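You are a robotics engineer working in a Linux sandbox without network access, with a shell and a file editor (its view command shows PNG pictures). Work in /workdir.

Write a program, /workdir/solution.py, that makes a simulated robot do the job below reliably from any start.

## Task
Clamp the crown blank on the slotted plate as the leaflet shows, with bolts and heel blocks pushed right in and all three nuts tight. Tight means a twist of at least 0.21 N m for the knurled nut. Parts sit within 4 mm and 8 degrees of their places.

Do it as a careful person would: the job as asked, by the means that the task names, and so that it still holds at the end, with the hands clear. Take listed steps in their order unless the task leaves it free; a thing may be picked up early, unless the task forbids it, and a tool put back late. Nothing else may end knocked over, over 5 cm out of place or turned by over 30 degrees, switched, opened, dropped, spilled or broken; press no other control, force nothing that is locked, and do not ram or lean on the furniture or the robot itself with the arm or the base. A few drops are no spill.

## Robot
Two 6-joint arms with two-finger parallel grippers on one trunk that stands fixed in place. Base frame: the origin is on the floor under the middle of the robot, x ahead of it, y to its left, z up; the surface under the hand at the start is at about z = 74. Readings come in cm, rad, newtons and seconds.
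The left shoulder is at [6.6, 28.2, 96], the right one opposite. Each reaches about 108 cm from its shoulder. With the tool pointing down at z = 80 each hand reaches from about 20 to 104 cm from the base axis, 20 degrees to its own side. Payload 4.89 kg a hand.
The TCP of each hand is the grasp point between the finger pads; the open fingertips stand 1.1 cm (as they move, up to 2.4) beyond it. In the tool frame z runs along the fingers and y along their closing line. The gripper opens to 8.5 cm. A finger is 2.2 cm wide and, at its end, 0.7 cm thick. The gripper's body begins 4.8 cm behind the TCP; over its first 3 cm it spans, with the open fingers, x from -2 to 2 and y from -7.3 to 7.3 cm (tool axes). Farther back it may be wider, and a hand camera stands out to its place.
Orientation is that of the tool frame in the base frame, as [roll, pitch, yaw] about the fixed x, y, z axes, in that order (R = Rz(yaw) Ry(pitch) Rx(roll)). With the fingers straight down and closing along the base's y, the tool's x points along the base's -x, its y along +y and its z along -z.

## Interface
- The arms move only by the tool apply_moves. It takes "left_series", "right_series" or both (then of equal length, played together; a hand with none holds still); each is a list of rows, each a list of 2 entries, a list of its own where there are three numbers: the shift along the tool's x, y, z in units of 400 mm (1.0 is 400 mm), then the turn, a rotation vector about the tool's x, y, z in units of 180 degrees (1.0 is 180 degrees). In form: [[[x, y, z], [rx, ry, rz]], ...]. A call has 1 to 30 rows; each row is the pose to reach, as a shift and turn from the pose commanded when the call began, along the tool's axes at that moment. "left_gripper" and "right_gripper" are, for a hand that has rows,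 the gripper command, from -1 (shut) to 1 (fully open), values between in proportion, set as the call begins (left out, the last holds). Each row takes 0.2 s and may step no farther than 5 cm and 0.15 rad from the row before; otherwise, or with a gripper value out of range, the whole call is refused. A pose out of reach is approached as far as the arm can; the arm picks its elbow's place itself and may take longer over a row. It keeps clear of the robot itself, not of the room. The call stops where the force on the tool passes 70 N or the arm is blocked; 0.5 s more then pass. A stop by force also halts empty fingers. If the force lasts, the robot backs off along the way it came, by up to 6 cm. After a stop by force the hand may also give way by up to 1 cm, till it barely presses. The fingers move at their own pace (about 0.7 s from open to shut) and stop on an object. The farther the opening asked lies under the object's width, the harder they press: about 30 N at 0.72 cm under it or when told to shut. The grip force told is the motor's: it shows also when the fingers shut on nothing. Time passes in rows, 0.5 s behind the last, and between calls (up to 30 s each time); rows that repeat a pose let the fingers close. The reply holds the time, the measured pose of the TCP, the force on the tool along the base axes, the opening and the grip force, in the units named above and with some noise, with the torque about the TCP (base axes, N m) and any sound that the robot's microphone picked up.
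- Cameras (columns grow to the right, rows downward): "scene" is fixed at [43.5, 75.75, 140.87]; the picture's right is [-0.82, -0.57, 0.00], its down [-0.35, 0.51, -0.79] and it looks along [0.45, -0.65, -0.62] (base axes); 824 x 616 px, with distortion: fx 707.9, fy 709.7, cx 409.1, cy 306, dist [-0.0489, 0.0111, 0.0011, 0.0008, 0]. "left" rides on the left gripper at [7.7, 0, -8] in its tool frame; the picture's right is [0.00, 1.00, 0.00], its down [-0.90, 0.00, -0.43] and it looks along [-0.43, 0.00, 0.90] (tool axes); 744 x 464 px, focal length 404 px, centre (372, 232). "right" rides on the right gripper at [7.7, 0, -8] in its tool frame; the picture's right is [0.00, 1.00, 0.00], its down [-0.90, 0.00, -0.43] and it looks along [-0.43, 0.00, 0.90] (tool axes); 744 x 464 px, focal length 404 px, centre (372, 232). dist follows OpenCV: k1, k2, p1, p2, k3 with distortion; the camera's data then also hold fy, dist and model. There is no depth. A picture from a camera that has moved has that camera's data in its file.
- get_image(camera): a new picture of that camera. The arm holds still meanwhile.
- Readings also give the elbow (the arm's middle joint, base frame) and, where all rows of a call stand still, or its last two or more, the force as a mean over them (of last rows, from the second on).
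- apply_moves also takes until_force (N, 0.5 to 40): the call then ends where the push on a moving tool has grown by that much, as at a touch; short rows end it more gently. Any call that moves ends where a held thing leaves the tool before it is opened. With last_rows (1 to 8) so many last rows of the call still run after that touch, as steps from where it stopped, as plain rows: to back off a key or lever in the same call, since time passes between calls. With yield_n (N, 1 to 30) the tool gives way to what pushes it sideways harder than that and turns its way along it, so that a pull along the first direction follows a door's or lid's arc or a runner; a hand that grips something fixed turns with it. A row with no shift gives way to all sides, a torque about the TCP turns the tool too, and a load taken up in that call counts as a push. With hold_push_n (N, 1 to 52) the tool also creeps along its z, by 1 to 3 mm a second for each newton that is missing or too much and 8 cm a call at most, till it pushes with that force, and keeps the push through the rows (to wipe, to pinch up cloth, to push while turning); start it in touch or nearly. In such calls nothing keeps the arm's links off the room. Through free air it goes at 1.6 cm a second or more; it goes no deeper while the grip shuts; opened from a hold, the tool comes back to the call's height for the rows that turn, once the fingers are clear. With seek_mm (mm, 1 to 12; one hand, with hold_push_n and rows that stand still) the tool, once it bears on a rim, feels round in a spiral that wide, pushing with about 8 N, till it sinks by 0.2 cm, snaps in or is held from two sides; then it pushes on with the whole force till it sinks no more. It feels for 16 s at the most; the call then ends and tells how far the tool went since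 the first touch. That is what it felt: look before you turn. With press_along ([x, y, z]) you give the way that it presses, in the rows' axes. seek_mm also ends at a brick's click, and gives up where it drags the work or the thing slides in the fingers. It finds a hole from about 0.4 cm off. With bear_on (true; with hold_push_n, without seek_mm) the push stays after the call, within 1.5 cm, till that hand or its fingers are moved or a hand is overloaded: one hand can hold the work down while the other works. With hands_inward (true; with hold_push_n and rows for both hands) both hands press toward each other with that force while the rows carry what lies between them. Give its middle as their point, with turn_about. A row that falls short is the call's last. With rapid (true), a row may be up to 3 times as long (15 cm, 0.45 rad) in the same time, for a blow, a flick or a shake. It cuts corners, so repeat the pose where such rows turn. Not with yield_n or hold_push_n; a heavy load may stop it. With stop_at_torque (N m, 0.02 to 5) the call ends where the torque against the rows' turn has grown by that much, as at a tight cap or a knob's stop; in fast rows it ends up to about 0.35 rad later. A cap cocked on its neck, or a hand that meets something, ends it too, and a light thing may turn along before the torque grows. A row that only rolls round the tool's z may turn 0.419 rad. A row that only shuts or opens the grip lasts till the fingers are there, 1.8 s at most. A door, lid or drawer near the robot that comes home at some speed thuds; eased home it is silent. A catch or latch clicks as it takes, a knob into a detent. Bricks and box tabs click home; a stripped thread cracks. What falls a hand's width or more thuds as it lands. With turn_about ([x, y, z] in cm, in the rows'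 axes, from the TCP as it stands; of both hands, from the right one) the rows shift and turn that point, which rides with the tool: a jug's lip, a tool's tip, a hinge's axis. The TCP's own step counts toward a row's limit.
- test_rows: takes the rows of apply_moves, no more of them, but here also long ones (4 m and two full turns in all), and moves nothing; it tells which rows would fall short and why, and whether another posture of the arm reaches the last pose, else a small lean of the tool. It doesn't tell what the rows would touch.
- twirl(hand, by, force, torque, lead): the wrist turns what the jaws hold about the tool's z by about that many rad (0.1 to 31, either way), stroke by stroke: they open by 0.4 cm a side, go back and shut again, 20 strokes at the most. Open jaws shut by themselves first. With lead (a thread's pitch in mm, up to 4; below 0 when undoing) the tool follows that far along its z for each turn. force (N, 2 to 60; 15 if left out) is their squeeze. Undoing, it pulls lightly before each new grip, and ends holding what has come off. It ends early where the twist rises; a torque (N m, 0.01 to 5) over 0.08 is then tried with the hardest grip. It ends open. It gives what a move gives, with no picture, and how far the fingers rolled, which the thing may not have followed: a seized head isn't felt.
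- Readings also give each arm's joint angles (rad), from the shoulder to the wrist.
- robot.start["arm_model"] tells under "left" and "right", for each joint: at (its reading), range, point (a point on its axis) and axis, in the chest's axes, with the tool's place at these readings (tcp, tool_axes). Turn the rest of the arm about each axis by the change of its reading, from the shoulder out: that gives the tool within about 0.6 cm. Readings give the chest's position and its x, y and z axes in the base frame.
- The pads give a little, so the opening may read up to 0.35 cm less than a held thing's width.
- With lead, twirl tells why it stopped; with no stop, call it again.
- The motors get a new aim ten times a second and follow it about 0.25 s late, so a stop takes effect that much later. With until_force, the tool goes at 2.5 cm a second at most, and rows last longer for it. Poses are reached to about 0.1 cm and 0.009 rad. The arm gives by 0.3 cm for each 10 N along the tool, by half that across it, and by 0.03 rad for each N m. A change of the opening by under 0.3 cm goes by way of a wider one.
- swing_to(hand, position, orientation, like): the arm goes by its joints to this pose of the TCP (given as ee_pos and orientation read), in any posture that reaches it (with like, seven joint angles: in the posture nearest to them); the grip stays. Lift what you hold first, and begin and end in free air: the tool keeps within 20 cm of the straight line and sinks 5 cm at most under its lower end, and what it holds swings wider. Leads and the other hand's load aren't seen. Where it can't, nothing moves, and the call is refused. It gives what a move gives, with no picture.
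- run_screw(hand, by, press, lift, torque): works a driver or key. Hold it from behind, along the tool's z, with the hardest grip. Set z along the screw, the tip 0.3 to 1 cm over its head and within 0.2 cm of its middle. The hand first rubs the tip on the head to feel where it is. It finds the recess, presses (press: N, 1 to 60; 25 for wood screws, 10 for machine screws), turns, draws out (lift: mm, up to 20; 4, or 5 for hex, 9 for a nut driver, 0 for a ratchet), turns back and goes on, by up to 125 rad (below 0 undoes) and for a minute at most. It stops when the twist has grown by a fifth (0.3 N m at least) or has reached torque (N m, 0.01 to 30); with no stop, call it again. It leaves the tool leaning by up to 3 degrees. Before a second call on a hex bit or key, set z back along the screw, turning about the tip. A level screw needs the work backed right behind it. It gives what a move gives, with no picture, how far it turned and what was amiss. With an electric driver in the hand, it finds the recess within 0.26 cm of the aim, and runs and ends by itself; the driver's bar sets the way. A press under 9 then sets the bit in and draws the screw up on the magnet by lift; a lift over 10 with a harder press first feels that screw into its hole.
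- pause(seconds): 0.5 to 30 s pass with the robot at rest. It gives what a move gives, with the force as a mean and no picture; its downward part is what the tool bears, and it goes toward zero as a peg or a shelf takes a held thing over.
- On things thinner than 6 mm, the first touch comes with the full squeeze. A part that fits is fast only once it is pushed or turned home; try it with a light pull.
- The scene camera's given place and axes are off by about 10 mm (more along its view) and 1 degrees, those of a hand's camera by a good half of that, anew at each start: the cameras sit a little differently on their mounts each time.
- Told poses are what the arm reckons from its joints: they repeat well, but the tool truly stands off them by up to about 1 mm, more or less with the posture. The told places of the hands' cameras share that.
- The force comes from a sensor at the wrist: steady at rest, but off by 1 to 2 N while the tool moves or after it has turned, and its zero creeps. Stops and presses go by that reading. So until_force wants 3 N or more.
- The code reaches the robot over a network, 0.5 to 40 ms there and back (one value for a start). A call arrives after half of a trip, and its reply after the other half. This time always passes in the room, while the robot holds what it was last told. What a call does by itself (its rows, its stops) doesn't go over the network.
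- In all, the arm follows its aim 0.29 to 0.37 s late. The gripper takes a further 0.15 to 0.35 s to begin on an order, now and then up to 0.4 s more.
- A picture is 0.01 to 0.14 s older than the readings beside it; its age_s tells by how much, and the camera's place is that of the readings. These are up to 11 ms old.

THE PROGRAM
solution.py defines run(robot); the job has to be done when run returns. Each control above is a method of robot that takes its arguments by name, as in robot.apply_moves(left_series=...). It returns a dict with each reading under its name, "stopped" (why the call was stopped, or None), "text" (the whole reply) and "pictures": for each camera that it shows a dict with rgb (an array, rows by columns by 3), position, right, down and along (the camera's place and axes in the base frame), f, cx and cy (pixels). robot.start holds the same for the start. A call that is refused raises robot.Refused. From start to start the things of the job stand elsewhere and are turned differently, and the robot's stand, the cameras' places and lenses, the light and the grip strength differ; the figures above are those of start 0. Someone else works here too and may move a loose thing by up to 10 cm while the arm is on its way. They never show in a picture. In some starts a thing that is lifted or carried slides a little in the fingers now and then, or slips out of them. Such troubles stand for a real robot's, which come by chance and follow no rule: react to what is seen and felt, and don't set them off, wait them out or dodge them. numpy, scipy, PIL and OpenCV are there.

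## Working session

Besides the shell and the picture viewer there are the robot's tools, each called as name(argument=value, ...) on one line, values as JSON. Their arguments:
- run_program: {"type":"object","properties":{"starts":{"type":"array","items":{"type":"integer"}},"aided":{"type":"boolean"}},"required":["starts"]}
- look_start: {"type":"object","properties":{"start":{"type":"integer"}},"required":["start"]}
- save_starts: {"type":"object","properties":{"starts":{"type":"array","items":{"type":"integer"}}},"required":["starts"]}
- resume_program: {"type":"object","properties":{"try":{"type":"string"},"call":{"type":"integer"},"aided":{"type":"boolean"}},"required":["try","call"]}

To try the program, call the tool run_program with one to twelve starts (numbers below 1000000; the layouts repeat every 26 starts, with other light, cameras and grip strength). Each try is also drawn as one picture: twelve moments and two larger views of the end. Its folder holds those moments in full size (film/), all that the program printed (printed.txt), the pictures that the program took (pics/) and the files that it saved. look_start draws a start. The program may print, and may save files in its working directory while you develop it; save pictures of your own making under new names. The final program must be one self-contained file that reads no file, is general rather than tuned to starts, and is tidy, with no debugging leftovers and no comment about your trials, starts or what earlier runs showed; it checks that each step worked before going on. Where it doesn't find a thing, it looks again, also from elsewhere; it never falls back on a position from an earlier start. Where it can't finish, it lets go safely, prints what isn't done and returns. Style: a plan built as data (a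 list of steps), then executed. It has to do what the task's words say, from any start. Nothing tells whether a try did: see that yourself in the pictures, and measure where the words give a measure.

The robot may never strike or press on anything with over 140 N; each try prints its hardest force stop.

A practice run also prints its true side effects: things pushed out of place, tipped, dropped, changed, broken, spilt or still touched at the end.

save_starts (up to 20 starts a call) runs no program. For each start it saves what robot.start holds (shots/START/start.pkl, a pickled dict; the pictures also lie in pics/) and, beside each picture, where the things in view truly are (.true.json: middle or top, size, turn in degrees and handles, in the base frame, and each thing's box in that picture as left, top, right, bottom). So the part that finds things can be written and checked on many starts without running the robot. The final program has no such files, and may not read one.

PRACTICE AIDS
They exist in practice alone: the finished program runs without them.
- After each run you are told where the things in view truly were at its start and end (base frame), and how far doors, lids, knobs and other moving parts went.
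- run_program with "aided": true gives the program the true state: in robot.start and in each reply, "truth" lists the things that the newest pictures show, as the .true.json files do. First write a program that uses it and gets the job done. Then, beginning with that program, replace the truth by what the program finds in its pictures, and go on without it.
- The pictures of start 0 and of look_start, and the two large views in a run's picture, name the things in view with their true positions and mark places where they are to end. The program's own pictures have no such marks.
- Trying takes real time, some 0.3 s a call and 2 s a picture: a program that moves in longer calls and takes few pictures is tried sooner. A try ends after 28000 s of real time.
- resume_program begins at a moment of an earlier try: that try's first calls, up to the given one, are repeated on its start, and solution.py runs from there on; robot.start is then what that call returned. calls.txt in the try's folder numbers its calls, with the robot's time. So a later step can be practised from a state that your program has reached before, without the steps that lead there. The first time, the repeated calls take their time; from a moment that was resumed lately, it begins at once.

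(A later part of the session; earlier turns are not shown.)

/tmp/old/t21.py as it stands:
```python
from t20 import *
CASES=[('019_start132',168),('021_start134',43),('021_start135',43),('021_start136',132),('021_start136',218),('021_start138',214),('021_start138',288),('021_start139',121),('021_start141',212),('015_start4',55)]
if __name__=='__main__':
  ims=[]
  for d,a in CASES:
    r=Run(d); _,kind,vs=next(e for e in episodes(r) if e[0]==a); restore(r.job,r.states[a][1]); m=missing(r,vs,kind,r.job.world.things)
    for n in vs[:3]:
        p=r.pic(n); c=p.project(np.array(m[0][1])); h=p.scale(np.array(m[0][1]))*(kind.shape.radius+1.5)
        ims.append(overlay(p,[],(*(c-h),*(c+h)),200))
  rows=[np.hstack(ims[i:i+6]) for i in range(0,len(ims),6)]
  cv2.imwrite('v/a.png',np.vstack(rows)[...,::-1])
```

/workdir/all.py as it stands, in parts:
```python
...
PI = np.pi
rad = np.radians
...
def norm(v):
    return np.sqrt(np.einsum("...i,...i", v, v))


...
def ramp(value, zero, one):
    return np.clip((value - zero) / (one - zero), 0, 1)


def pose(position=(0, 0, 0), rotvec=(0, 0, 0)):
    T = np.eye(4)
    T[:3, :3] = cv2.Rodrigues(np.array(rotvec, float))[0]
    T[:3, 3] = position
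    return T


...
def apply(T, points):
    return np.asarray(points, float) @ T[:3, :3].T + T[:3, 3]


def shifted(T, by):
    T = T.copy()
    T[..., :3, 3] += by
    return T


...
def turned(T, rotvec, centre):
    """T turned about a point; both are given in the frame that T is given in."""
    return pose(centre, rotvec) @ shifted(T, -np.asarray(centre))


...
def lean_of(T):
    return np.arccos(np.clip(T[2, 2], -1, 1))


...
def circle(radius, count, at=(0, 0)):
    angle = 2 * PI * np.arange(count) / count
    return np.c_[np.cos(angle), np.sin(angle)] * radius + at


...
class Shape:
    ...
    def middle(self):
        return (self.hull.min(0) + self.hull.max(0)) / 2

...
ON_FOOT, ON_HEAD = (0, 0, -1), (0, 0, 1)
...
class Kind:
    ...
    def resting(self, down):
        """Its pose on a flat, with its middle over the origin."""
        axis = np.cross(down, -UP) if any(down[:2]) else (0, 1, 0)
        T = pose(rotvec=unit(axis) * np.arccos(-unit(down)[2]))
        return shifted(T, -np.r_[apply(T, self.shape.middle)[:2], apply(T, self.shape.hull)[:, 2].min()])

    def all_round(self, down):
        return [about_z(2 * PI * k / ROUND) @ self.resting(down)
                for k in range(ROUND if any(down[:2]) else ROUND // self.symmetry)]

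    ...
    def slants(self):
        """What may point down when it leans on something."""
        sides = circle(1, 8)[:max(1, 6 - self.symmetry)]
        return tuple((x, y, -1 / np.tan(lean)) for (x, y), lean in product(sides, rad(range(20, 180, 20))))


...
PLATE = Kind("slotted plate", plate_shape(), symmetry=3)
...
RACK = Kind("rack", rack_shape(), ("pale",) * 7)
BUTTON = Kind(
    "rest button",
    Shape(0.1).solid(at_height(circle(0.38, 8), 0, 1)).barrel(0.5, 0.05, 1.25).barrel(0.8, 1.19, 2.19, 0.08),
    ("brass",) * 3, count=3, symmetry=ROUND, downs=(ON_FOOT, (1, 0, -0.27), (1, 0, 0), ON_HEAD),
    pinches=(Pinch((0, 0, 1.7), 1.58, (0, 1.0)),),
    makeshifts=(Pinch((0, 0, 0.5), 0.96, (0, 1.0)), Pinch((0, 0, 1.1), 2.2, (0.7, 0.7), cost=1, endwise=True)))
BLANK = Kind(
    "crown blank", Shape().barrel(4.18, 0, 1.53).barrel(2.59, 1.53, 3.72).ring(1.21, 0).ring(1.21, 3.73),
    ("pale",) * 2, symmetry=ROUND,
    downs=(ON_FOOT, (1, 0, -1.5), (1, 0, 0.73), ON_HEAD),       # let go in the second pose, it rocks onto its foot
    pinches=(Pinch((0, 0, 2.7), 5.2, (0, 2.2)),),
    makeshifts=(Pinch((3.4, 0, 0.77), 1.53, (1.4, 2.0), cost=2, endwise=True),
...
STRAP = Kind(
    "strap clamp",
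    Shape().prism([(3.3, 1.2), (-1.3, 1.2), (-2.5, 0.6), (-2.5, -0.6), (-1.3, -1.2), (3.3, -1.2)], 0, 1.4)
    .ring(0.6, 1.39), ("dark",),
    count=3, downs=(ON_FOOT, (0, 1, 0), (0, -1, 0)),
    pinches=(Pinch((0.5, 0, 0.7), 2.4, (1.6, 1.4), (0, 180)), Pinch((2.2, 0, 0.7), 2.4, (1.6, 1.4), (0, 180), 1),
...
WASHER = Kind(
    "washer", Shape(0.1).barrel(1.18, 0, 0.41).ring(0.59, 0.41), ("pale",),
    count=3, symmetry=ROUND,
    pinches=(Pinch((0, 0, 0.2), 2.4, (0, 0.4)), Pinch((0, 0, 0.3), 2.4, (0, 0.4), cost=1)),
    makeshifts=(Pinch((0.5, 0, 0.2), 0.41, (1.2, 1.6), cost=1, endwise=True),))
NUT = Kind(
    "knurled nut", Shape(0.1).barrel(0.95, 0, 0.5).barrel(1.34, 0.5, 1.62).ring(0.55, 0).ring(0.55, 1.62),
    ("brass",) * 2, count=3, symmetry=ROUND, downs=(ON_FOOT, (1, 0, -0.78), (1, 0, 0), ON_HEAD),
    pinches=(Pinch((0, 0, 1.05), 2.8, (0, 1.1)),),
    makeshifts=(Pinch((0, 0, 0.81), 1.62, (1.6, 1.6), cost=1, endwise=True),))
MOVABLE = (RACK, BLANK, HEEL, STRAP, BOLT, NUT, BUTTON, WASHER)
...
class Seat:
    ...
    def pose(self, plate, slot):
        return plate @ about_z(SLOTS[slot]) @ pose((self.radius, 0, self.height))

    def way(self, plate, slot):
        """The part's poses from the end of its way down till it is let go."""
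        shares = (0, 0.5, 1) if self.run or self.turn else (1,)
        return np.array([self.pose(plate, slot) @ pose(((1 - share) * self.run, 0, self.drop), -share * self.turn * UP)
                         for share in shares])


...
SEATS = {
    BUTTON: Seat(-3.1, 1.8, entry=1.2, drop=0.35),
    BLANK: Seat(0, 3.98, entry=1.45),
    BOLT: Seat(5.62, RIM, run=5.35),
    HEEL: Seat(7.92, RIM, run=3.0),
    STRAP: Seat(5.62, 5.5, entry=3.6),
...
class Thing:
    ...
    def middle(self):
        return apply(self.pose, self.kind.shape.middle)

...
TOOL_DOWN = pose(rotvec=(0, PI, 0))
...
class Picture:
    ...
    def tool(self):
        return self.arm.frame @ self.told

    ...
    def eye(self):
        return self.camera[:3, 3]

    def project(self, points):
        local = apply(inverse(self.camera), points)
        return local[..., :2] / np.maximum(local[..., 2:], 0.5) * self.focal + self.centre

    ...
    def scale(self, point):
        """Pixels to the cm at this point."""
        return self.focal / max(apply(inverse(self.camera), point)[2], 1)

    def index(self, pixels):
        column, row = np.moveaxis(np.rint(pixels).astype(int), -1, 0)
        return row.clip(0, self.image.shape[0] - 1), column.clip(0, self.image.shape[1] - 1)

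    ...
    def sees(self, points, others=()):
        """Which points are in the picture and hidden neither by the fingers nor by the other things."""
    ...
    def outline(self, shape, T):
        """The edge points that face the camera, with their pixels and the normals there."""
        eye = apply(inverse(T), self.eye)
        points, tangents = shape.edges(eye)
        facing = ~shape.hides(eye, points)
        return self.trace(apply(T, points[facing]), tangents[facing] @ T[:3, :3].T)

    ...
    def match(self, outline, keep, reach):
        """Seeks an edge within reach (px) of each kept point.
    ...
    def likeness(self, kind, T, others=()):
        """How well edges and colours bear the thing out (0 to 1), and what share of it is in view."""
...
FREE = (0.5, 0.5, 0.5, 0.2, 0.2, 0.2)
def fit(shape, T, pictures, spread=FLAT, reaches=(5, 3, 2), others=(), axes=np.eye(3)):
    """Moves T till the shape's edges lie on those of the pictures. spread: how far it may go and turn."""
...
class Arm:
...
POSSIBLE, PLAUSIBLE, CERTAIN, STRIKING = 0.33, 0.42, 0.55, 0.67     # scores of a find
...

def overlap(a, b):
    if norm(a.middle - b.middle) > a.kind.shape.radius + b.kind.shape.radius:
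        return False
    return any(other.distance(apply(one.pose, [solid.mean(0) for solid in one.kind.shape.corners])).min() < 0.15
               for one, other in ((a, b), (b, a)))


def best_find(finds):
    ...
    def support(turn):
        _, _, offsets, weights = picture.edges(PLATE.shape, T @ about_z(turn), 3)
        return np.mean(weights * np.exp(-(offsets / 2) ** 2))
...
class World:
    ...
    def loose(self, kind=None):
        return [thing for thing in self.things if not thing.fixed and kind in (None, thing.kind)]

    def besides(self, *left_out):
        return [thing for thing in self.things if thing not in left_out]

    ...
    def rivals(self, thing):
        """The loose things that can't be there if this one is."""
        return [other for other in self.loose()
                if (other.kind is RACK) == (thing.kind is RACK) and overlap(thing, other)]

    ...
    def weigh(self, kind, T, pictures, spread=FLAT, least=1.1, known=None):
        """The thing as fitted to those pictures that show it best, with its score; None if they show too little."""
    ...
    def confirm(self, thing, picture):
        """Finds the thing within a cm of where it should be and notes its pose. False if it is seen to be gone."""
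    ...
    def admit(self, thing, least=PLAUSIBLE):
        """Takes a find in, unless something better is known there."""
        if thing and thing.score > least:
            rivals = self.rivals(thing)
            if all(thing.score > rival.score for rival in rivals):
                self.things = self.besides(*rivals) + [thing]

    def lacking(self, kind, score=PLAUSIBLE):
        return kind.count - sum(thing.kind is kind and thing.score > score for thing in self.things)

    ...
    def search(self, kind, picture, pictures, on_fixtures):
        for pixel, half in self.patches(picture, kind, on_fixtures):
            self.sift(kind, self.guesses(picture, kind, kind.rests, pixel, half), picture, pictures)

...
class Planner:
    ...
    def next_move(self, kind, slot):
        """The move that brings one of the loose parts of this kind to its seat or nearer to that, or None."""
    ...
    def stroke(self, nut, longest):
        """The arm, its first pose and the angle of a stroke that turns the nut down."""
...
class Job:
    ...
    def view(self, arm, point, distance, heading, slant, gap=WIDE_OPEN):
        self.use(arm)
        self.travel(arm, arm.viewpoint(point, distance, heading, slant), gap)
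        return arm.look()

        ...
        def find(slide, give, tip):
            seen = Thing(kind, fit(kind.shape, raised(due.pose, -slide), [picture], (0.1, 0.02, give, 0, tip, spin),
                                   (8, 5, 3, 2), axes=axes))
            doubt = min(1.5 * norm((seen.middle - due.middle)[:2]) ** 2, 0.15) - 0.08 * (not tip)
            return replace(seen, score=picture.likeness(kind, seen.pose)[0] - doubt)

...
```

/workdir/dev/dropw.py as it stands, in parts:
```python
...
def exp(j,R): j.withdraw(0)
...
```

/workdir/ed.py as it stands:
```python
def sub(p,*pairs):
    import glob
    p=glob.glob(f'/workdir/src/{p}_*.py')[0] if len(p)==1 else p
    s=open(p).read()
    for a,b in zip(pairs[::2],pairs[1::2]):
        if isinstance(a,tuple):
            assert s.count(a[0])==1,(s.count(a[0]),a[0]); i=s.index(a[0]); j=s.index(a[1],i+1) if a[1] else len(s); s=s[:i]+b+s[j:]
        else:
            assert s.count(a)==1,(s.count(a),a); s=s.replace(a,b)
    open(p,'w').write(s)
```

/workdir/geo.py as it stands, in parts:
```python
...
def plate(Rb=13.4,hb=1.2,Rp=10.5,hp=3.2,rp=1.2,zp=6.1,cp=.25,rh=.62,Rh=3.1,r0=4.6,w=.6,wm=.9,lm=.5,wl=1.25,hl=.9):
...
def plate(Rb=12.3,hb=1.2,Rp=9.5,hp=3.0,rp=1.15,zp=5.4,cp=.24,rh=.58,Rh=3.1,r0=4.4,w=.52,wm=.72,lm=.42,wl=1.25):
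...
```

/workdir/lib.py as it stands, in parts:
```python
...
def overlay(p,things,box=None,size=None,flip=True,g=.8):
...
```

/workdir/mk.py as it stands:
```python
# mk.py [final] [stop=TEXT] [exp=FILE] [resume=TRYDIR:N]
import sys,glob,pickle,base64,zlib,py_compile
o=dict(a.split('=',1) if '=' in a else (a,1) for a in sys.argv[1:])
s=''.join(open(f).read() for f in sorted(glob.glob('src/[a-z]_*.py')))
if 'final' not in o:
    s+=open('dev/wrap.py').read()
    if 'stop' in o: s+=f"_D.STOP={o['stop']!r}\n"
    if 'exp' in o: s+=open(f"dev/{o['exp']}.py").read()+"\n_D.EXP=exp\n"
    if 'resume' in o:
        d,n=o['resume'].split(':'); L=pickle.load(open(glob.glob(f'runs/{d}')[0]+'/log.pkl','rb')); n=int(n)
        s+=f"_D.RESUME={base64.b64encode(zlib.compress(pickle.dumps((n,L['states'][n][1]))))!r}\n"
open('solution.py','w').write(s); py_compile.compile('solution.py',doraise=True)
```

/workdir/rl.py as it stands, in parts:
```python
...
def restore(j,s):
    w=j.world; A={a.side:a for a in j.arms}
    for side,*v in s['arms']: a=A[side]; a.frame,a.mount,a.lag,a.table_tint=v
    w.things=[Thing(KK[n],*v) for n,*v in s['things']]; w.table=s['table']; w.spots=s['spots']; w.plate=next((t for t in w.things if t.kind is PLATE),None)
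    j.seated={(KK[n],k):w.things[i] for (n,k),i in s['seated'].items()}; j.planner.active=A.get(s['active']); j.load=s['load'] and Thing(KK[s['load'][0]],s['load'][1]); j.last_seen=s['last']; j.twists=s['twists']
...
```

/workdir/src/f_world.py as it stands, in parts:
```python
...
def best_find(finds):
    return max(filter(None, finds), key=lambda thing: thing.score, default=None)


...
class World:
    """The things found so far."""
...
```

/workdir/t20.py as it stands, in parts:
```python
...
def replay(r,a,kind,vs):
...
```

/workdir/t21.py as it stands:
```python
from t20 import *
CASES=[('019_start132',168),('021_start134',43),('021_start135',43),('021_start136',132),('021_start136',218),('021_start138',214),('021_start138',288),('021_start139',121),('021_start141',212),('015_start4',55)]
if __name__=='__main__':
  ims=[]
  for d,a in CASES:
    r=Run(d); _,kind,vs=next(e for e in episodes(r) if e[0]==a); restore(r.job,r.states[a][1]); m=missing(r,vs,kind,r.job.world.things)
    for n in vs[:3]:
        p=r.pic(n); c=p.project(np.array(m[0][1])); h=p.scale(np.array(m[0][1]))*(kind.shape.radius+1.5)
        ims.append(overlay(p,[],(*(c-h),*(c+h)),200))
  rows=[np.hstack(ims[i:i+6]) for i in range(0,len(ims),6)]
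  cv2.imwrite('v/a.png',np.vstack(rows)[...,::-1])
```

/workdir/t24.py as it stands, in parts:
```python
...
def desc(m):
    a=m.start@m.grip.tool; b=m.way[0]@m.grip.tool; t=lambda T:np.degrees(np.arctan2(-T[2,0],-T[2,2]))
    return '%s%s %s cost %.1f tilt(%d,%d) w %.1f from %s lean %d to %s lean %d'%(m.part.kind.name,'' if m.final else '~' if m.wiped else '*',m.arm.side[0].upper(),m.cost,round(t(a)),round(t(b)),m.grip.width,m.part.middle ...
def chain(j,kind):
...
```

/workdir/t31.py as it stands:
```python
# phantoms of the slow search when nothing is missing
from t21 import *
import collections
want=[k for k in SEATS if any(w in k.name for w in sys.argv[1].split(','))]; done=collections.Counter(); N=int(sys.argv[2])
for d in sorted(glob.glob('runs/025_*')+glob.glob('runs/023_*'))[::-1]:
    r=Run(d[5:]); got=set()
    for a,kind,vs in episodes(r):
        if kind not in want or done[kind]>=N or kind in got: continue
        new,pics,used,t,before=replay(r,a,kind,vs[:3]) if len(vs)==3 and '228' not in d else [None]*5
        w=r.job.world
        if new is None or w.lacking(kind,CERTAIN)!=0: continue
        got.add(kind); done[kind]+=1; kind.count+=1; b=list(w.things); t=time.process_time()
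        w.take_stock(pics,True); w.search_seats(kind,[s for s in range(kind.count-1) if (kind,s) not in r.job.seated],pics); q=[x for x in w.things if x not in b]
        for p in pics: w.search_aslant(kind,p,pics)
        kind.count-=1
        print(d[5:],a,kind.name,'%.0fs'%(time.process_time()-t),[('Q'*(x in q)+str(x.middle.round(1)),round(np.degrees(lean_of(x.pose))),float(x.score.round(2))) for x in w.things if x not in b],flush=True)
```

View /workdir/v/a.png

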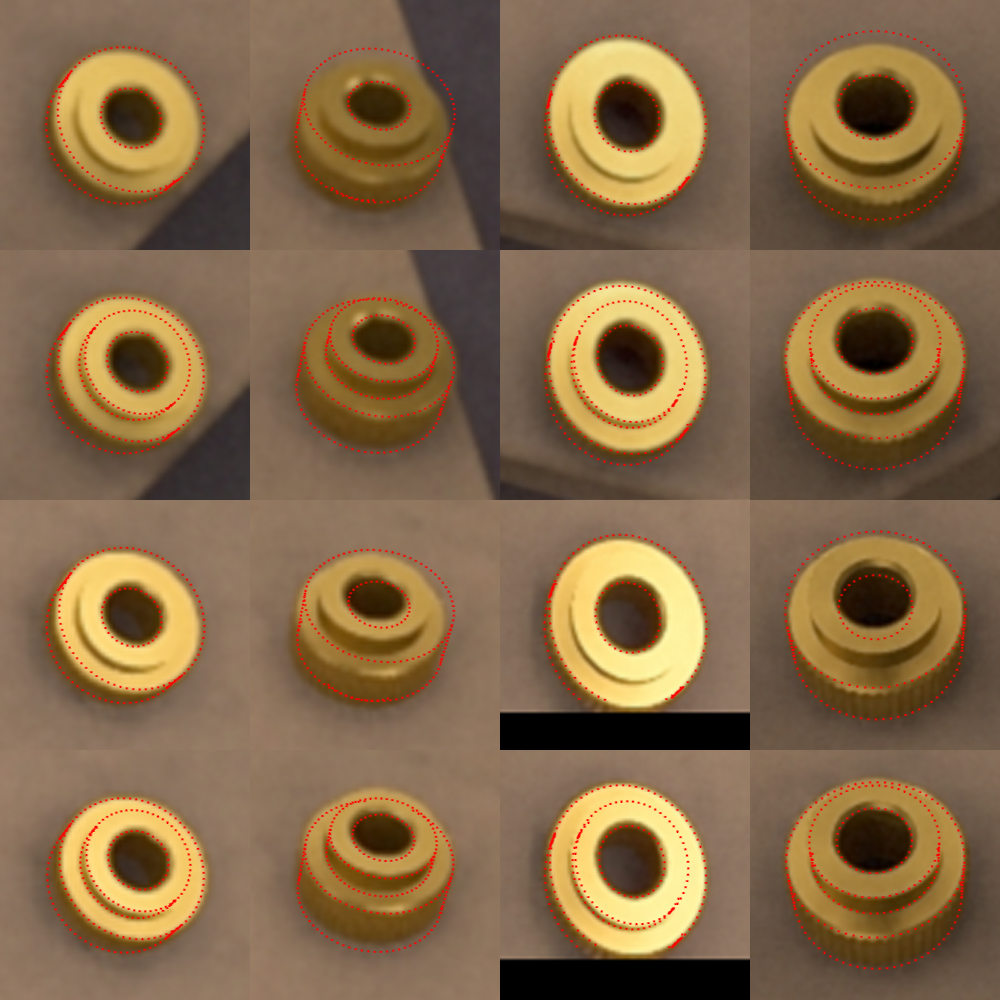

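```bash
cd /workdir && cat > t33.py <<'EOF'
from t24 import *
import collections
S=collections.defaultdict(list)
def flip(t): return t.pose@turned(np.eye(4),(PI,0,0),t.kind.shape.middle)
ds=sorted(d for d in glob.glob('runs/02[1356]_*')+glob.glob('runs/01[589]_*') if os.path.exists(d+'/log.pkl'))[int(sys.argv[1])::2]
for d in ds:
    r=Run(d[5:]); w=r.job.world
    for n in r.by('approach','take'):
        st=r.log[n]['state']; text=r.states[max(k for k in r.states if k<n)][0]
        kind=next((k for k in (NUT,BUTTON,BLANK) if k.name in text),None)
        if not kind: continue
        p=r.pic(n); L=w.loose(kind)
        if not L: continue
        t=min(L,key=lambda t:norm(t.middle-p.tool[:3,3]))
        if .2<lean_of(t.pose)<2.9: continue
        T0=t.pose; ok=w.confirm(t,p)
        a,b=[w.weigh(kind,T,[p],least=.25) for T in (t.pose,flip(t))]
        if a and b and ok:
            S[kind.name].append(a.score-b.score)
            if a.score-b.score<.17 or lean_of(T0)>2: print(d[5:],n,kind.name,'lean',round(np.degrees(lean_of(T0))),'%.2f flipped %.2f'%(a.score,b.score),flush=True)
for k,v in S.items(): print(k,len(v),np.percentile(v,[0,2,5,10,50]))
EOF
export OMP_NUM_THREADS=1 OPENBLAS_NUM_THREADS=1; python3 t33.py 0 > /tmp/b1.txt 2>&1 & python3 t33.py 1 > /tmp/b2.txt 2>&1; wait; cat /tmp/b1.txt /tmp/b2.txt
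```

```text
015_start6 343 knurled nut lean 180 0.56 flipped 0.60
019_start114 79 rest button lean 180 0.75 flipped 0.08
019_start114 93 rest button lean 180 0.74 flipped 0.09
019_start114 107 rest button lean 180 0.74 flipped 0.09
019_start114 513 knurled nut lean 180 0.58 flipped 0.64
019_start129 79 rest button lean 180 0.75 flipped 0.10
021_start133 148 rest button lean 180 0.70 flipped 0.16
021_start137 103 rest button lean 180 0.74 flipped 0.63
021_start137 145 rest button lean 180 0.74 flipped 0.62
023_start214 395 knurled nut lean 180 0.59 flipped 0.65
023_start214 452 knurled nut lean 180 0.58 flipped 0.58
023_start218 79 rest button lean 180 0.73 flipped 0.11
023_start218 199 crown blank lean 180 0.73 flipped 0.27
025_start227 383 knurled nut lean 180 0.56 flipped 0.59
025_start231 117 rest button lean 180 0.72 flipped 0.10
026_start234 698 knurled nut lean 180 0.60 flipped 0.65
rest button 119 [0.12 0.36 0.37 0.4  0.47]
crown blank 29 [0.37 0.39 0.42 0.43 0.48]
knurled nut 80 [-0.07 -0.05 -0.03  0.49  0.54]
019_start130 370 knurled nut lean 180 0.49 flipped 0.52
019_start130 389 knurled nut lean 180 0.49 flipped 0.51
019_start130 408 knurled nut lean 180 0.48 flipped 0.45
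019_start130 418 knurled nut lean 180 0.39 flipped 0.41
019_start130 428 knurled nut lean 180 0.48 flipped 0.49
019_start130 438 knurled nut lean 180 0.56 flipped 0.64
021_start136 79 rest button lean 180 0.79 flipped 0.09
021_start136 165 rest button lean 180 0.75 flipped 0.10
021_start138 84 rest button lean 180 0.67 flipped 0.16
021_start138 175 rest button lean 180 0.66 flipped 0.20
021_start138 230 rest button lean 180 0.69 flipped 0.08
021_start141 103 rest button lean 180 0.73 flipped 0.11
023_start213 100 rest button lean 180 0.72 flipped 0.09
023_start217 482 knurled nut lean 0 0.49 flipped 0.46
023_start217 532 knurled nut lean 180 0.57 flipped 0.58
025_start232 80 rest button lean 180 0.72 flipped 0.09
026_start235 347 knurled nut lean 0 0.50 flipped 0.59
026_start235 384 knurled nut lean 0 0.53 flipped 0.60
026_start235 434 knurled nut lean 180 0.58 flipped 0.61
rest button 117 [0.34 0.37 0.39 0.41 0.48]
crown blank 41 [0.36 0.39 0.42 0.44 0.48]
knurled nut 81 [-0.09 -0.07 -0.03 -0.01  0.53]
```

```bash
cd /workdir && grep -c "way_up" src/f_world.py; cat > /tmp/e.py <<'EOF'
from ed import sub
sub('f','''            thing.pose = seen.pose
        return True
''','''            thing.pose = self.way_up(seen, picture)
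        return True
''','''    def confirm(self, thing, picture):
''','''    def way_up(self, thing, picture):
        """The thing's pose, turned over if it is a nut on its head, whose edges fit an upright one about as well."""
        if thing.kind is NUT and lean_of(thing.pose) < 0.5:
            flipped = self.weigh(NUT, thing.pose @ NUT.resting(ON_HEAD), [picture], least=0.25)
            if flipped and flipped.score > 0.75 * thing.score:
                return flipped.pose
        return thing.pose

    def confirm(self, thing, picture):
''')
EOF
PYTHONPATH=. python3 /tmp/e.py; cat > t34.py <<'EOF'
from t24 import *
R=[]
ds=sorted(d for d in glob.glob('runs/02[1356]_*')+glob.glob('runs/01[5789]_*') if os.path.exists(d+'/log.pkl'))[int(sys.argv[1])::2]
wu=World.way_up
def spy(w,t,p):
    f=w.weigh(NUT,t.pose@NUT.resting(ON_HEAD),[p],least=.25); q=f.score/t.score if f else 0; R.append(q)
    if q>.55: print(d[5:],n,r.log[n]['by'],'was',was,'%.2f ratio %.2f'%(t.score,q),flush=True)
    return wu(w,t,p)
World.way_up=spy
for d in ds:
    r=Run(d[5:]); w=r.job.world
    for n in r.by('approach','take','leave'):
        text=r.states[max(k for k in r.states if k<n)][0]
        if NUT.name not in text: continue
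        p=r.pic(n); L=w.loose(NUT)
        if r.log[n]['by']=='leave':
            L=[t for t in (Thing(NUT,SEATS[NUT].pose(w.plate.pose,s)) for s in range(3)) if norm((t.middle-p.tool[:3,3])[:2])<3]
        if not L: continue
        t=min(L,key=lambda t:norm(t.middle-p.tool[:3,3])); was=round(np.degrees(lean_of(t.pose)))
        if 10<was<170: continue
        if was>90: t.pose=t.pose@NUT.resting(ON_HEAD)
        w.confirm(t,p)
R=np.array(R); print(len(R),np.percentile(R[R<.75],[50,90,99,100]))
EOF
export OMP_NUM_THREADS=1 OPENBLAS_NUM_THREADS=1; python3 t34.py 0 > /tmp/b1.txt 2>&1 & python3 t34.py 1 > /tmp/b2.txt 2>&1; wait; cat /tmp/b1.txt /tmp/b2.txt
cat > t35.py <<'EOF'
from t24 import *
rows=[]
CW=(('026_start238',(297,299,301),[97.7,-24.5,75.9]),('026_start243',(407,409,411),[87.5,2.3,81.1]),('026_start257',(354,356,358),[93.4,-15.1,75.4]),('026_start257',(373,375,377),[94.4,-9.7,77.2]),('026_start257',(424,426,428),[75.5,10.6,75.1]),('026_start257',(473,475,477),[95.7,-12.6,76.4]))
if __name__=='__main__':
  for d,ns,c in CW:
    r=Run(d); pics=[r.pic(n) for n in ns]; w=r.job.world; c=np.array(c)
    us=[u for n in ns for u in r.log[n]['truth'] if u['name']=='clamp washer' and norm(u['centre']-c)<1.5]
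    Ts=[shifted(T,c-apply(T,WASHER.shape.middle)) for dn in WASHER.downs+WASHER.slants[:4] for T in WASHER.all_round(dn)[::2]]
    t=best_find(w.weigh(WASHER,T,pics,FREE,least=.3) for T in Ts)
    print(d,us[:1] and (us[0]['centre'],us[0]['tilt']),t and (t.middle,round(np.degrees(lean_of(t.pose))),t.score.round(2),np.array([p.likeness(WASHER,t.pose,w.things) for p in pics]).T))
    ims=[]
    for p in pics:
        q=p.project(c); h=p.scale(c)*3.5; ims.append(overlay(p,[t] if t else [],(*(q-h),*(q+h)),210))
    rows.append(np.hstack(ims))
  cv2.imwrite('v/a.png',np.vstack([np.hstack(rows[i:i+2]) for i in (0,2,4)])[...,::-1])
EOF
python3 t35.py
```

```text
0
015_start6 343 take was 180 0.61 ratio 0.92
019_start130 370 take was 180 0.53 ratio 0.91
019_start130 389 take was 180 0.52 ratio 0.93
019_start130 408 take was 180 0.47 ratio 1.03
019_start130 418 take was 180 0.40 ratio 0.97
019_start130 428 take was 180 0.49 ratio 0.98
019_start130 438 take was 180 0.66 ratio 0.85
023_start217 482 approach was 0 0.49 ratio 0.96
023_start217 532 approach was 180 0.58 ratio 0.97
026_start235 347 approach was 0 0.51 ratio 1.17
026_start235 362 leave was 0 0.33 ratio 0.76
026_start235 384 approach was 0 0.53 ratio 1.14
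026_start235 434 approach was 180 0.62 ratio 0.95
145 [0.31 0.35 0.37 0.45]
019_start114 513 take was 180 0.64 ratio 0.91
023_start214 395 approach was 180 0.65 ratio 0.90
023_start214 452 approach was 180 0.58 ratio 1.00
025_start227 383 approach was 180 0.59 ratio 0.95
026_start234 698 approach was 180 0.65 ratio 0.93
137 [0.31 0.34 0.37 0.45]
026_start238 ([97.7, -24.5, 75.9], 38) (array([ 97.76, -24.59,  76.  ]), 39, np.float64(0.54), array([[0.63, 0.54, 0.7 ],
       [1.  , 1.  , 0.43]]))
026_start243 ([87.5, 2.3, 81.1], 180) (array([87.46,  2.2 , 81.15]), 0, np.float64(0.72), array([[0.82, 0.74, 0.72],
       [0.91, 0.83, 1.  ]]))
026_start257 [] (array([ 93.04, -14.58,  75.65]), 88, np.float64(0.04), array([[0.08, 0.  , 0.08],
       [0.68, 0.  , 0.74]]))
026_start257 ([94.3, -9.6, 77.1], 180) (array([94.39, -9.7 , 77.13]), 1, np.float64(0.83), array([[0.88, 0.89, 0.89],
       [0.81, 1.  , 1.  ]]))
026_start257 ([75.5, 10.6, 75.1], 66) (array([75.65, 10.6 , 75.19]), 67, np.float64(0.36), array([[0.46, 0.45, 0.33],
       [1.  , 1.  , 1.  ]]))
026_start257 ([95.5, -12.6, 76.4], 110) (array([ 95.51, -12.62,  76.42]), 74, np.float64(0.49), array([[0.58, 0.6 , 0.48],
       [0.91, 0.5 , 1.  ]]))
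```

View /workdir/v/a.png

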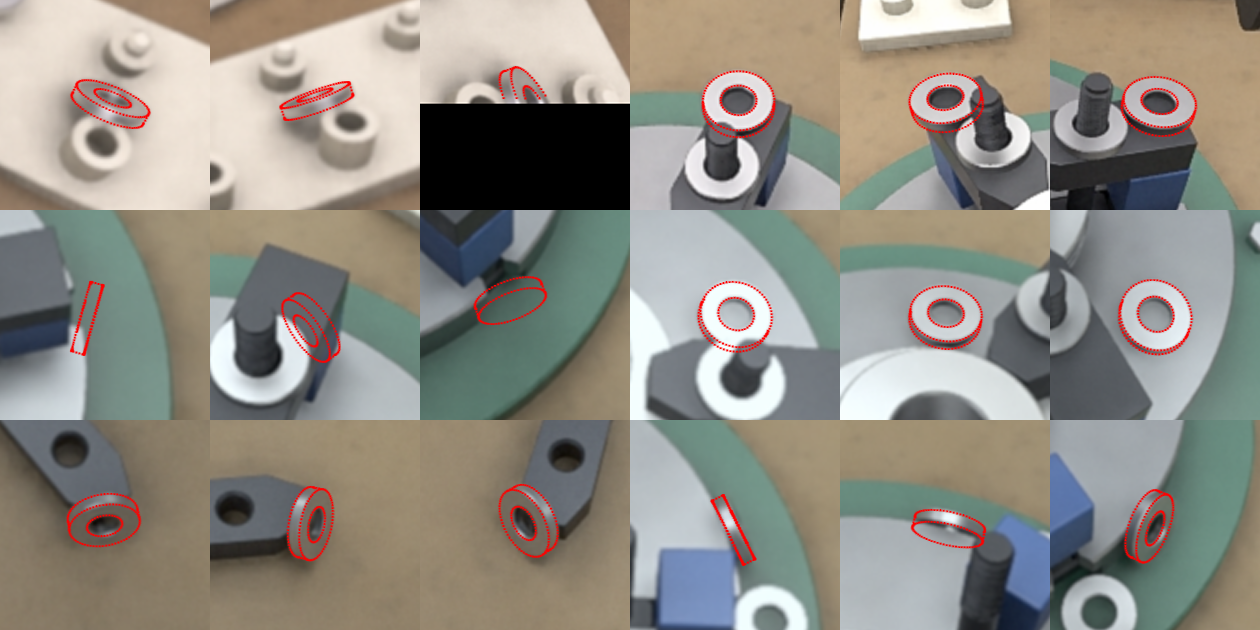

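```bash
cd /workdir && PYTHONPATH=. python3 -c "
from ed import sub
sub('f','flipped.score > 0.75 * thing.score','flipped.score > 0.65 * thing.score')"; grep -h " plan " runs/0*/out.txt | awk '{print $4}' | tr -d '*~' | sort | uniq -c; cat > t36.py <<'EOF'
from t35 import *
def parts(p,T,others):
    T=fit(WASHER.shape,T,[p],(0.07,0.07,0.02,0,0,0),(2,),others)
    o=p.outline(WASHER.shape,T); seen=p.sees(o[0],others)
    if seen.sum()<10: return np.zeros(4)
    _,_,off,wt=p.match(o,seen,2); sc=p.scale(T[:3,3]); s=wt*np.exp(-(off/np.hypot(1.1,.05*sc))**2)
    px=o[1][seen]; d=1/np.exp(-(norm(px[:,None]-px)/(.2*sc))**2).sum(1)
    nm=o[2][seen]; A=(nm.T*d)@nm; B=(nm.T*d*s)@nm
    ev=np.linalg.eigvals(np.linalg.solve(A,B)).real.min()
    return np.array([seen.mean(),s.mean(),s@d/d.sum(),ev])
def show(tag,t,pics,w):
    P=np.array([parts(p,t.pose,w.besides(t,*w.rivals(t))) for p in pics]); print(tag,t.middle.round(1),round(np.degrees(lean_of(t.pose))),'%.2f'%t.score,'n %.1f'%P[:,0].sum(),P[:,0]@P[:,1:]/P[:,0].sum(),flush=True)
def bestat(c,pics,w,lean=None):
    dn=WASHER.slants if lean is None else [(1,0,-1/np.tan(rad(lean)))]
    return best_find(w.weigh(WASHER,shifted(T,np.array(c)-apply(T,WASHER.shape.middle)),pics,FREE) for d in dn for T in WASHER.all_round(d)[::1 if lean else 2])
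if __name__=='__main__':
  for d,ns,c in (CW[0],CW[4],CW[5],('025_start231',(429,431,433),[94.4,-21.9,75.6])):
    r=Run(d); pics=[r.pic(n) for n in ns]; w=r.job.world; show('real',bestat(c,pics,w),pics,w)
  for d,a,cs in (('025_start232',502,[([74.4,-5.3,78.2],96),([92.6,.7,76.1],55)]),('025_start231',408,[([97.5,-5.9,76.1],67),([96.5,-1.3,76.1],55)]),('025_start231',427,[([91.7,-33.8,74.9],101)]),('025_start225',428,[([86,-42.8,75.2],99)]),('023_start217',440,[([88.2,-23.6,74.8],102)]),('023_start213',554,[([87,-34.5,75],104)]),('026_start257',352,[([97.9,-27.2,75.1],67)]),('025_start228',323,[([87.2,11.1,78.2],61),([84,2.5,78],112),([90,-16.8,76.2],125)]),('025_start228',413,[([91,-19.8,74.7],102),([98.2,-21.3,75.1],60)])):
    r=Run(d); pics=[r.pic(n) for n in r.by('view') if a<n<=a+7][:3]; w=r.job.world
    for c,l in cs: show('fake',bestat(c,pics,w,l),pics,w)
EOF
python3 t36.py
```

```text
    123 crown
    213 heel
    190 knurled
    330 rest
    191 strap
    236 tee
    238 washer
real [ 97.8 -24.6  76. ] 141 0.57 n 2.4 [0.64 0.65 0.51]
real [75.7 10.6 75.2] 113 0.47 n 3.0 [0.78 0.8  0.73]
real [ 95.6 -12.7  76.4] 109 0.50 n 2.4 [0.58 0.63 0.39]
real [ 94.4 -21.9  75.6] 25 0.77 n 2.9 [0.83 0.84 0.82]
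fake [74.4 -5.3 78.2] 96 0.50 n 1.6 [0.57 0.4  0.01]
fake [92.7  0.6 76. ] 55 0.51 n 1.2 [0.6  0.52 0.13]
fake [97.4 -5.9 76. ] 73 0.37 n 1.4 [0.44 0.45 0.21]
fake [96.5 -1.3 76. ] 55 0.61 n 1.9 [0.68 0.52 0.08]
fake [ 91.7 -33.8  74.7] 101 0.57 n 1.2 [0.66 0.59 0.18]
fake [ 86.  -42.9  75.1] 99 0.58 n 1.5 [0.69 0.64 0.36]
fake [ 88.2 -23.6  74.8] 79 0.50 n 1.5 [0.57 0.61 0.3 ]
fake [ 87.1 -34.4  74.8] 104 0.57 n 1.3 [0.66 0.6  0.1 ]
fake [ 97.9 -27.2  75.1] 67 0.68 n 1.8 [0.76 0.58 0.01]
fake [87.2 11.  78.2] 61 0.52 n 1.6 [0.6  0.58 0.01]
fake [84.1  2.5 78. ] 113 0.42 n 3.0 [0.54 0.54 0.06]
fake [ 89.9 -16.7  76.3] 125 0.48 n 2.0 [0.55 0.51 0.22]
fake [ 91.7 -19.8  75.2] 99 0.28 n 1.6 [0.34 0.29 0.22]
fake [ 98.2 -21.3  75.1] 60 0.56 n 1.9 [0.64 0.47 0.25]
```

```bash
cd /workdir && cat > /tmp/e.py <<'EOF'
from ed import sub
sub('f','''POSSIBLE, PLAUSIBLE, CERTAIN, STRIKING = 0.33, 0.42, 0.55, 0.67     # scores of a find''','''POSSIBLE, PLAUSIBLE, CERTAIN = 0.33, 0.42, 0.55     # scores of a find''',
'''    def admit(self, thing, least=PLAUSIBLE):''','''    def admit(self, thing):''',
'''        if thing and thing.score > least:''','''        if thing and thing.score > PLAUSIBLE:''',
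('''        best = best_find(self.weigh(kind, find.pose, pictures, spread) for find in finds)''','''    def search(self'''),
'''        self.hints += finds
        self.admit(best_find(self.weigh(kind, find.pose, pictures, spread) for find in finds))

''')
sub('d',
'''        """How well edges and colours bear the thing out (0 to 1), and what share of it is in view."""
''','''        """How well edges and colours bear the thing out (0 to 1), and what share of it is in view.

        A leaning washer mirrors the room and, seen edge-on, fits any straight edge;
        so its colour is left out, and that direction of its edges counts which is borne out least.
        """
''',
('''        support = np.mean(weights * np.exp''','''

def motion_rows'''),
'''        support = weights * np.exp(-(offsets / np.hypot(1.1, 0.05 * self.scale(T[:3, 3]))) ** 2)
        if kind is WASHER and abs(T[2, 2]) < 0.95:
            shares = (outline[2][seen] @ circle(1, 90).T) ** 2 + 1e-6
            return (support @ shares / shares.sum(0)).min(), seen.mean()
        fill = self.layers[(*self.index(pairs[inside]), due[inside])].astype(float).mean()
        return support.mean() * (0.3 + 0.7 * ramp(fill, 0.1, 0.7)), seen.mean()
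''')
sub('c','CARRIERS = (PLATE, RACK, BLANK)','CARRIERS = (PLATE, RACK, BLANK, STRAP)      # things that a part can lie on',
'''    finger += [(x, 1.45, back, 0)''','''    finger += [(x, 0, back, 0) for x in (-1.9, 1.9) for back in (4.2, 5.2)]
    finger += [(x, 1.45, back, 0)''')
EOF
cp -r src keep/src_026; PYTHONPATH=. python3 /tmp/e.py
cat > t37.py <<'EOF'
from t35 import *
for d,ns,c in (CW[1],CW[4],('025_start231',(429,431,433),[94.4,-21.9,75.6]),CW[0],CW[5]):
    r=Run(d); a=max(k for k in r.states if k<ns[0]); new,pics,used,t,before=replay(r,a,WASHER,ns); w=r.job.world
    print(d,c,'%.0fs'%t,[(x.kind.name,str(x.middle.round(1)),round(np.degrees(lean_of(x.pose))),float(x.score.round(2))) for x in new],flush=True)
    w.things=w.besides(*[x for x in w.loose(WASHER) if norm(x.middle-c)>.5])
    if w.loose(WASHER): chain(r.job,WASHER)
r=Run('026_start257'); r.pic(397); w=r.job.world; w.things=w.besides(*[x for x in w.loose(WASHER) if x.middle[1]>-14]); chain(r.job,WASHER)
EOF
cat > t38.py <<'EOF'
from t24 import *
seen=set()
for d in sorted(glob.glob('runs/02[3561]_*')+glob.glob('runs/01[895]_*'))[::-1]:
    k=int(d.split('start')[1])%26
    if k in seen or not os.path.exists(d+'/log.pkl'): continue
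    r=Run(d[5:]); j=r.job; a=min(n for n,v in r.states.items() if v[0].startswith('seat')); restore(j,r.states[a][1]); w=j.world
    if any(w.lacking(kd) for kd in MOVABLE): continue
    seen.add(k)
    for kind in SEATS:
        for slot in (1,2,0)[-kind.count:]:
            for _ in range(6):
                m=j.planner.next_move(kind,slot); print(k,slot,desc(m) if m else 'NONE',flush=True)
                if not m: break
                m.part.pose=m.way[-1]; j.planner.active=m.arm
                if m.final: m.part.pose=SEATS[kind].pose(w.plate.pose,slot); m.part.fixed=True; j.seated[kind,slot]=m.part; break
    for slot in range(3):
        for L in (4.6,1.0):
            arm,T,ang=j.planner.stroke(j.seated[NUT,slot],L); print(k,slot,'stroke',arm.side,round(np.degrees(lean_of(T@TOOL_DOWN))),round(ang,1))
EOF
export OMP_NUM_THREADS=1 OPENBLAS_NUM_THREADS=1; python3 t37.py > /tmp/b1.txt 2>&1 & timeout 570 python3 t38.py > /tmp/new.txt 2>&1; cat /tmp/b1.txt; wc -l /tmp/new.txt
```

```text
026_start243 [87.5, 2.3, 81.1] 0s [('washer', '[ 76.8 -10.9  74.1]', 0, 0.75), ('washer', '[87.6  2.2 81. ]', 0, 0.75)]
     washer L cost 3.4 tilt(0,0) w 2.4 from [87.6  2.2 81. ] lean 0 to [85.8 13.8 81.5] lean 0 2s
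026_start257 [75.5, 10.6, 75.1] 3s [('washer', '[75.7 10.6 75.2]', 113, 0.66)]
     washer~ L cost 0.9 tilt(0,0) w 0.0 from [75.7 10.6 75.2] lean 112 to [72.5 10.7 75.3] lean 112 26s
     washer~ L cost 0.9 tilt(0,0) w 0.0 from [72.7 10.6 75.2] lean 112 to [69.5 10.7 75.3] lean 112 26s
     washer~ L cost 0.9 tilt(0,0) w 0.0 from [69.7 10.6 75.2] lean 112 to [72.5 10.7 75.3] lean 112 23s
     washer~ L cost 0.9 tilt(0,0) w 0.0 from [72.7 10.6 75.2] lean 112 to [69.5 10.7 75.3] lean 112 24s
     washer~ L cost 0.9 tilt(0,0) w 0.0 from [69.7 10.6 75.2] lean 112 to [72.5 10.7 75.3] lean 112 25s
     washer~ L cost 0.9 tilt(0,0) w 0.0 from [72.7 10.6 75.2] lean 112 to [69.5 10.7 75.3] lean 112 20s
025_start231 [94.4, -21.9, 75.6] 30s [('washer', '[ 94.6 -21.9  75.1]', 0, 0.52), ('washer', '[ 94.4 -21.9  75.6]', 25, 0.73)]
     washer R cost 2.2 tilt(-4,21) w 2.4 from [ 94.4 -21.9  75.6] lean 24 to [ 90.7 -10.9  81.5] lean 0 0s
630 /tmp/new.txt
```

```bash
cd /workdir && PYTHONPATH=. python3 - <<'EOF'
from ed import sub
sub('f',('''def overlap(a, b):''','''    return any(other.distance'''),'''def overlap(a, b):
    distance = norm(a.middle - b.middle)
    if distance > a.kind.shape.radius + b.kind.shape.radius:
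        return False
    if distance < 1 and a.kind is b.kind:
        return True
''')
EOF
cd /tmp/old && rm -rf src && cp -r /workdir/keep/src_026 src && cp /workdir/t38.py . && export OMP_NUM_THREADS=1 OPENBLAS_NUM_THREADS=1 && timeout 570 python3 t38.py > /tmp/old.txt 2>&1; wc -l /tmp/old.txt; cut -d' ' -f1 /tmp/new.txt | uniq | tr '\n' ' '; echo; grep -c NONE /tmp/new.txt; diff <(sed -E 's/cost [0-9.]+//' /tmp/old.txt) <(sed -E 's/cost [0-9.]+//' /tmp/new.txt) | grep '^[<>]' | cut -c1-120 | head -60; tail -n +12 /tmp/b1.txt
```

```text
630 /tmp/old.txt
23 9 4 1 0 24 22 21 20 19 18 17 11 10 8 7 6 5 3 2 16 15 14 13 12 
0
< 23 2 tee bolt R  tilt(-28,-28) w 1.0 from [69.5  0.  78. ] lean 0 to [91.  -1.1 75.2] lean 0
> 23 2 tee bolt R  tilt(28,28) w 1.0 from [69.5  0.  78. ] lean 0 to [91.  -1.1 75.2] lean 0
< 4 1 tee bolt R  tilt(-28,-28) w 1.0 from [94.7 -2.8 78. ] lean 0 to [ 85.9 -16.   75.3] lean 0
< 4 2 tee bolt R  tilt(-28,-28) w 1.0 from [83.7 19.9 78. ] lean 0 to [85.9 -6.3 75.3] lean 0
> 4 1 tee bolt R  tilt(21,21) w 1.0 from [94.7 -2.8 78. ] lean 0 to [ 85.9 -16.   75.3] lean 0
> 4 2 tee bolt R  tilt(28,28) w 1.0 from [83.7 19.9 78. ] lean 0 to [85.9 -6.3 75.3] lean 0
< 11 1 tee bolt L  tilt(-28,-28) w 1.0 from [92.6 19.4 77.9] lean 0 to [ 85.8 -10.8  75.1] lean 0
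< 11 2 tee bolt L  tilt(7,7) w 1.0 from [86.8 29.6 77.9] lean 0 to [85.8 -1.1 75.1] lean 0
> 11 1 tee bolt L  tilt(28,28) w 1.0 from [86.8 29.6 77.9] lean 0 to [ 85.8 -10.8  75.1] lean 0
> 11 2 tee bolt L  tilt(7,7) w 1.0 from [92.6 19.4 77.9] lean 0 to [85.8 -1.1 75.1] lean 0
026_start238 [97.7, -24.5, 75.9] 228s []
```

```bash
cd /workdir && export OMP_NUM_THREADS=1 OPENBLAS_NUM_THREADS=1; (timeout 560 python3 t31.py strap,nut 3 > /tmp/b2.txt 2>&1 &) ; while pgrep -f t37.py >/dev/null; do sleep 3; done; tail -n +12 /tmp/b1.txt; timeout 400 python3 t31.py washer 5 > /tmp/b3.txt 2>&1; cat /tmp/b2.txt /tmp/b3.txt | cut -c1-300
```

```text
026_start238 [97.7, -24.5, 75.9] 228s []
026_start257 [95.7, -12.6, 76.4] 205s [('washer', '[ 93.6 -15.1  75.4]', 0, 0.83), ('washer', '[88.  -6.1 81.8]', 167, 0.44)]
     washer~ R cost 4.0 tilt(0,0) w 0.0 from [ 93.4 -15.1  75.4] lean 0 to [ 93.4 -18.1  75.2] lean 0 40s
     washer R cost 1.9 tilt(14,14) w 2.4 from [ 93.4 -18.1  75.4] lean 0 to [90.9 -1.2 81.6] lean 0 1s
025_start232 308 strap clamp 144s [('Q[75.9 23.  74.7]', 0, 0.72)]
025_start230 331 strap clamp 251s [('Q[73.3 25.7 74.8]', 0, 0.75)]
025_start229 430 knurled nut 0s []
025_start227 375 knurled nut 0s []
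025_start232 502 washer 174s [('Q[ 85.9 -25.2  74.3]', 0, 0.82)]
```

```bash
cd /workdir && pkill -f t31.py; PYTHONPATH=. python3 - <<'EOF'
from ed import sub
sub('h','''        return world.lacking(kind) <= 0

''','''        return world.lacking(kind, CERTAIN if attempt % 3 == 2 else PLAUSIBLE) <= 0

''')
EOF
python3 mk.py final && cp solution.py keep/final_027.py && cp -r src keep/src_027 && awk 'length>120' solution.py | wc -l; wc -l solution.py; grep -n -E "open\(|truth|pickle|TODO|start [0-9]" solution.py
```

```text
0
1891 solution.py
```

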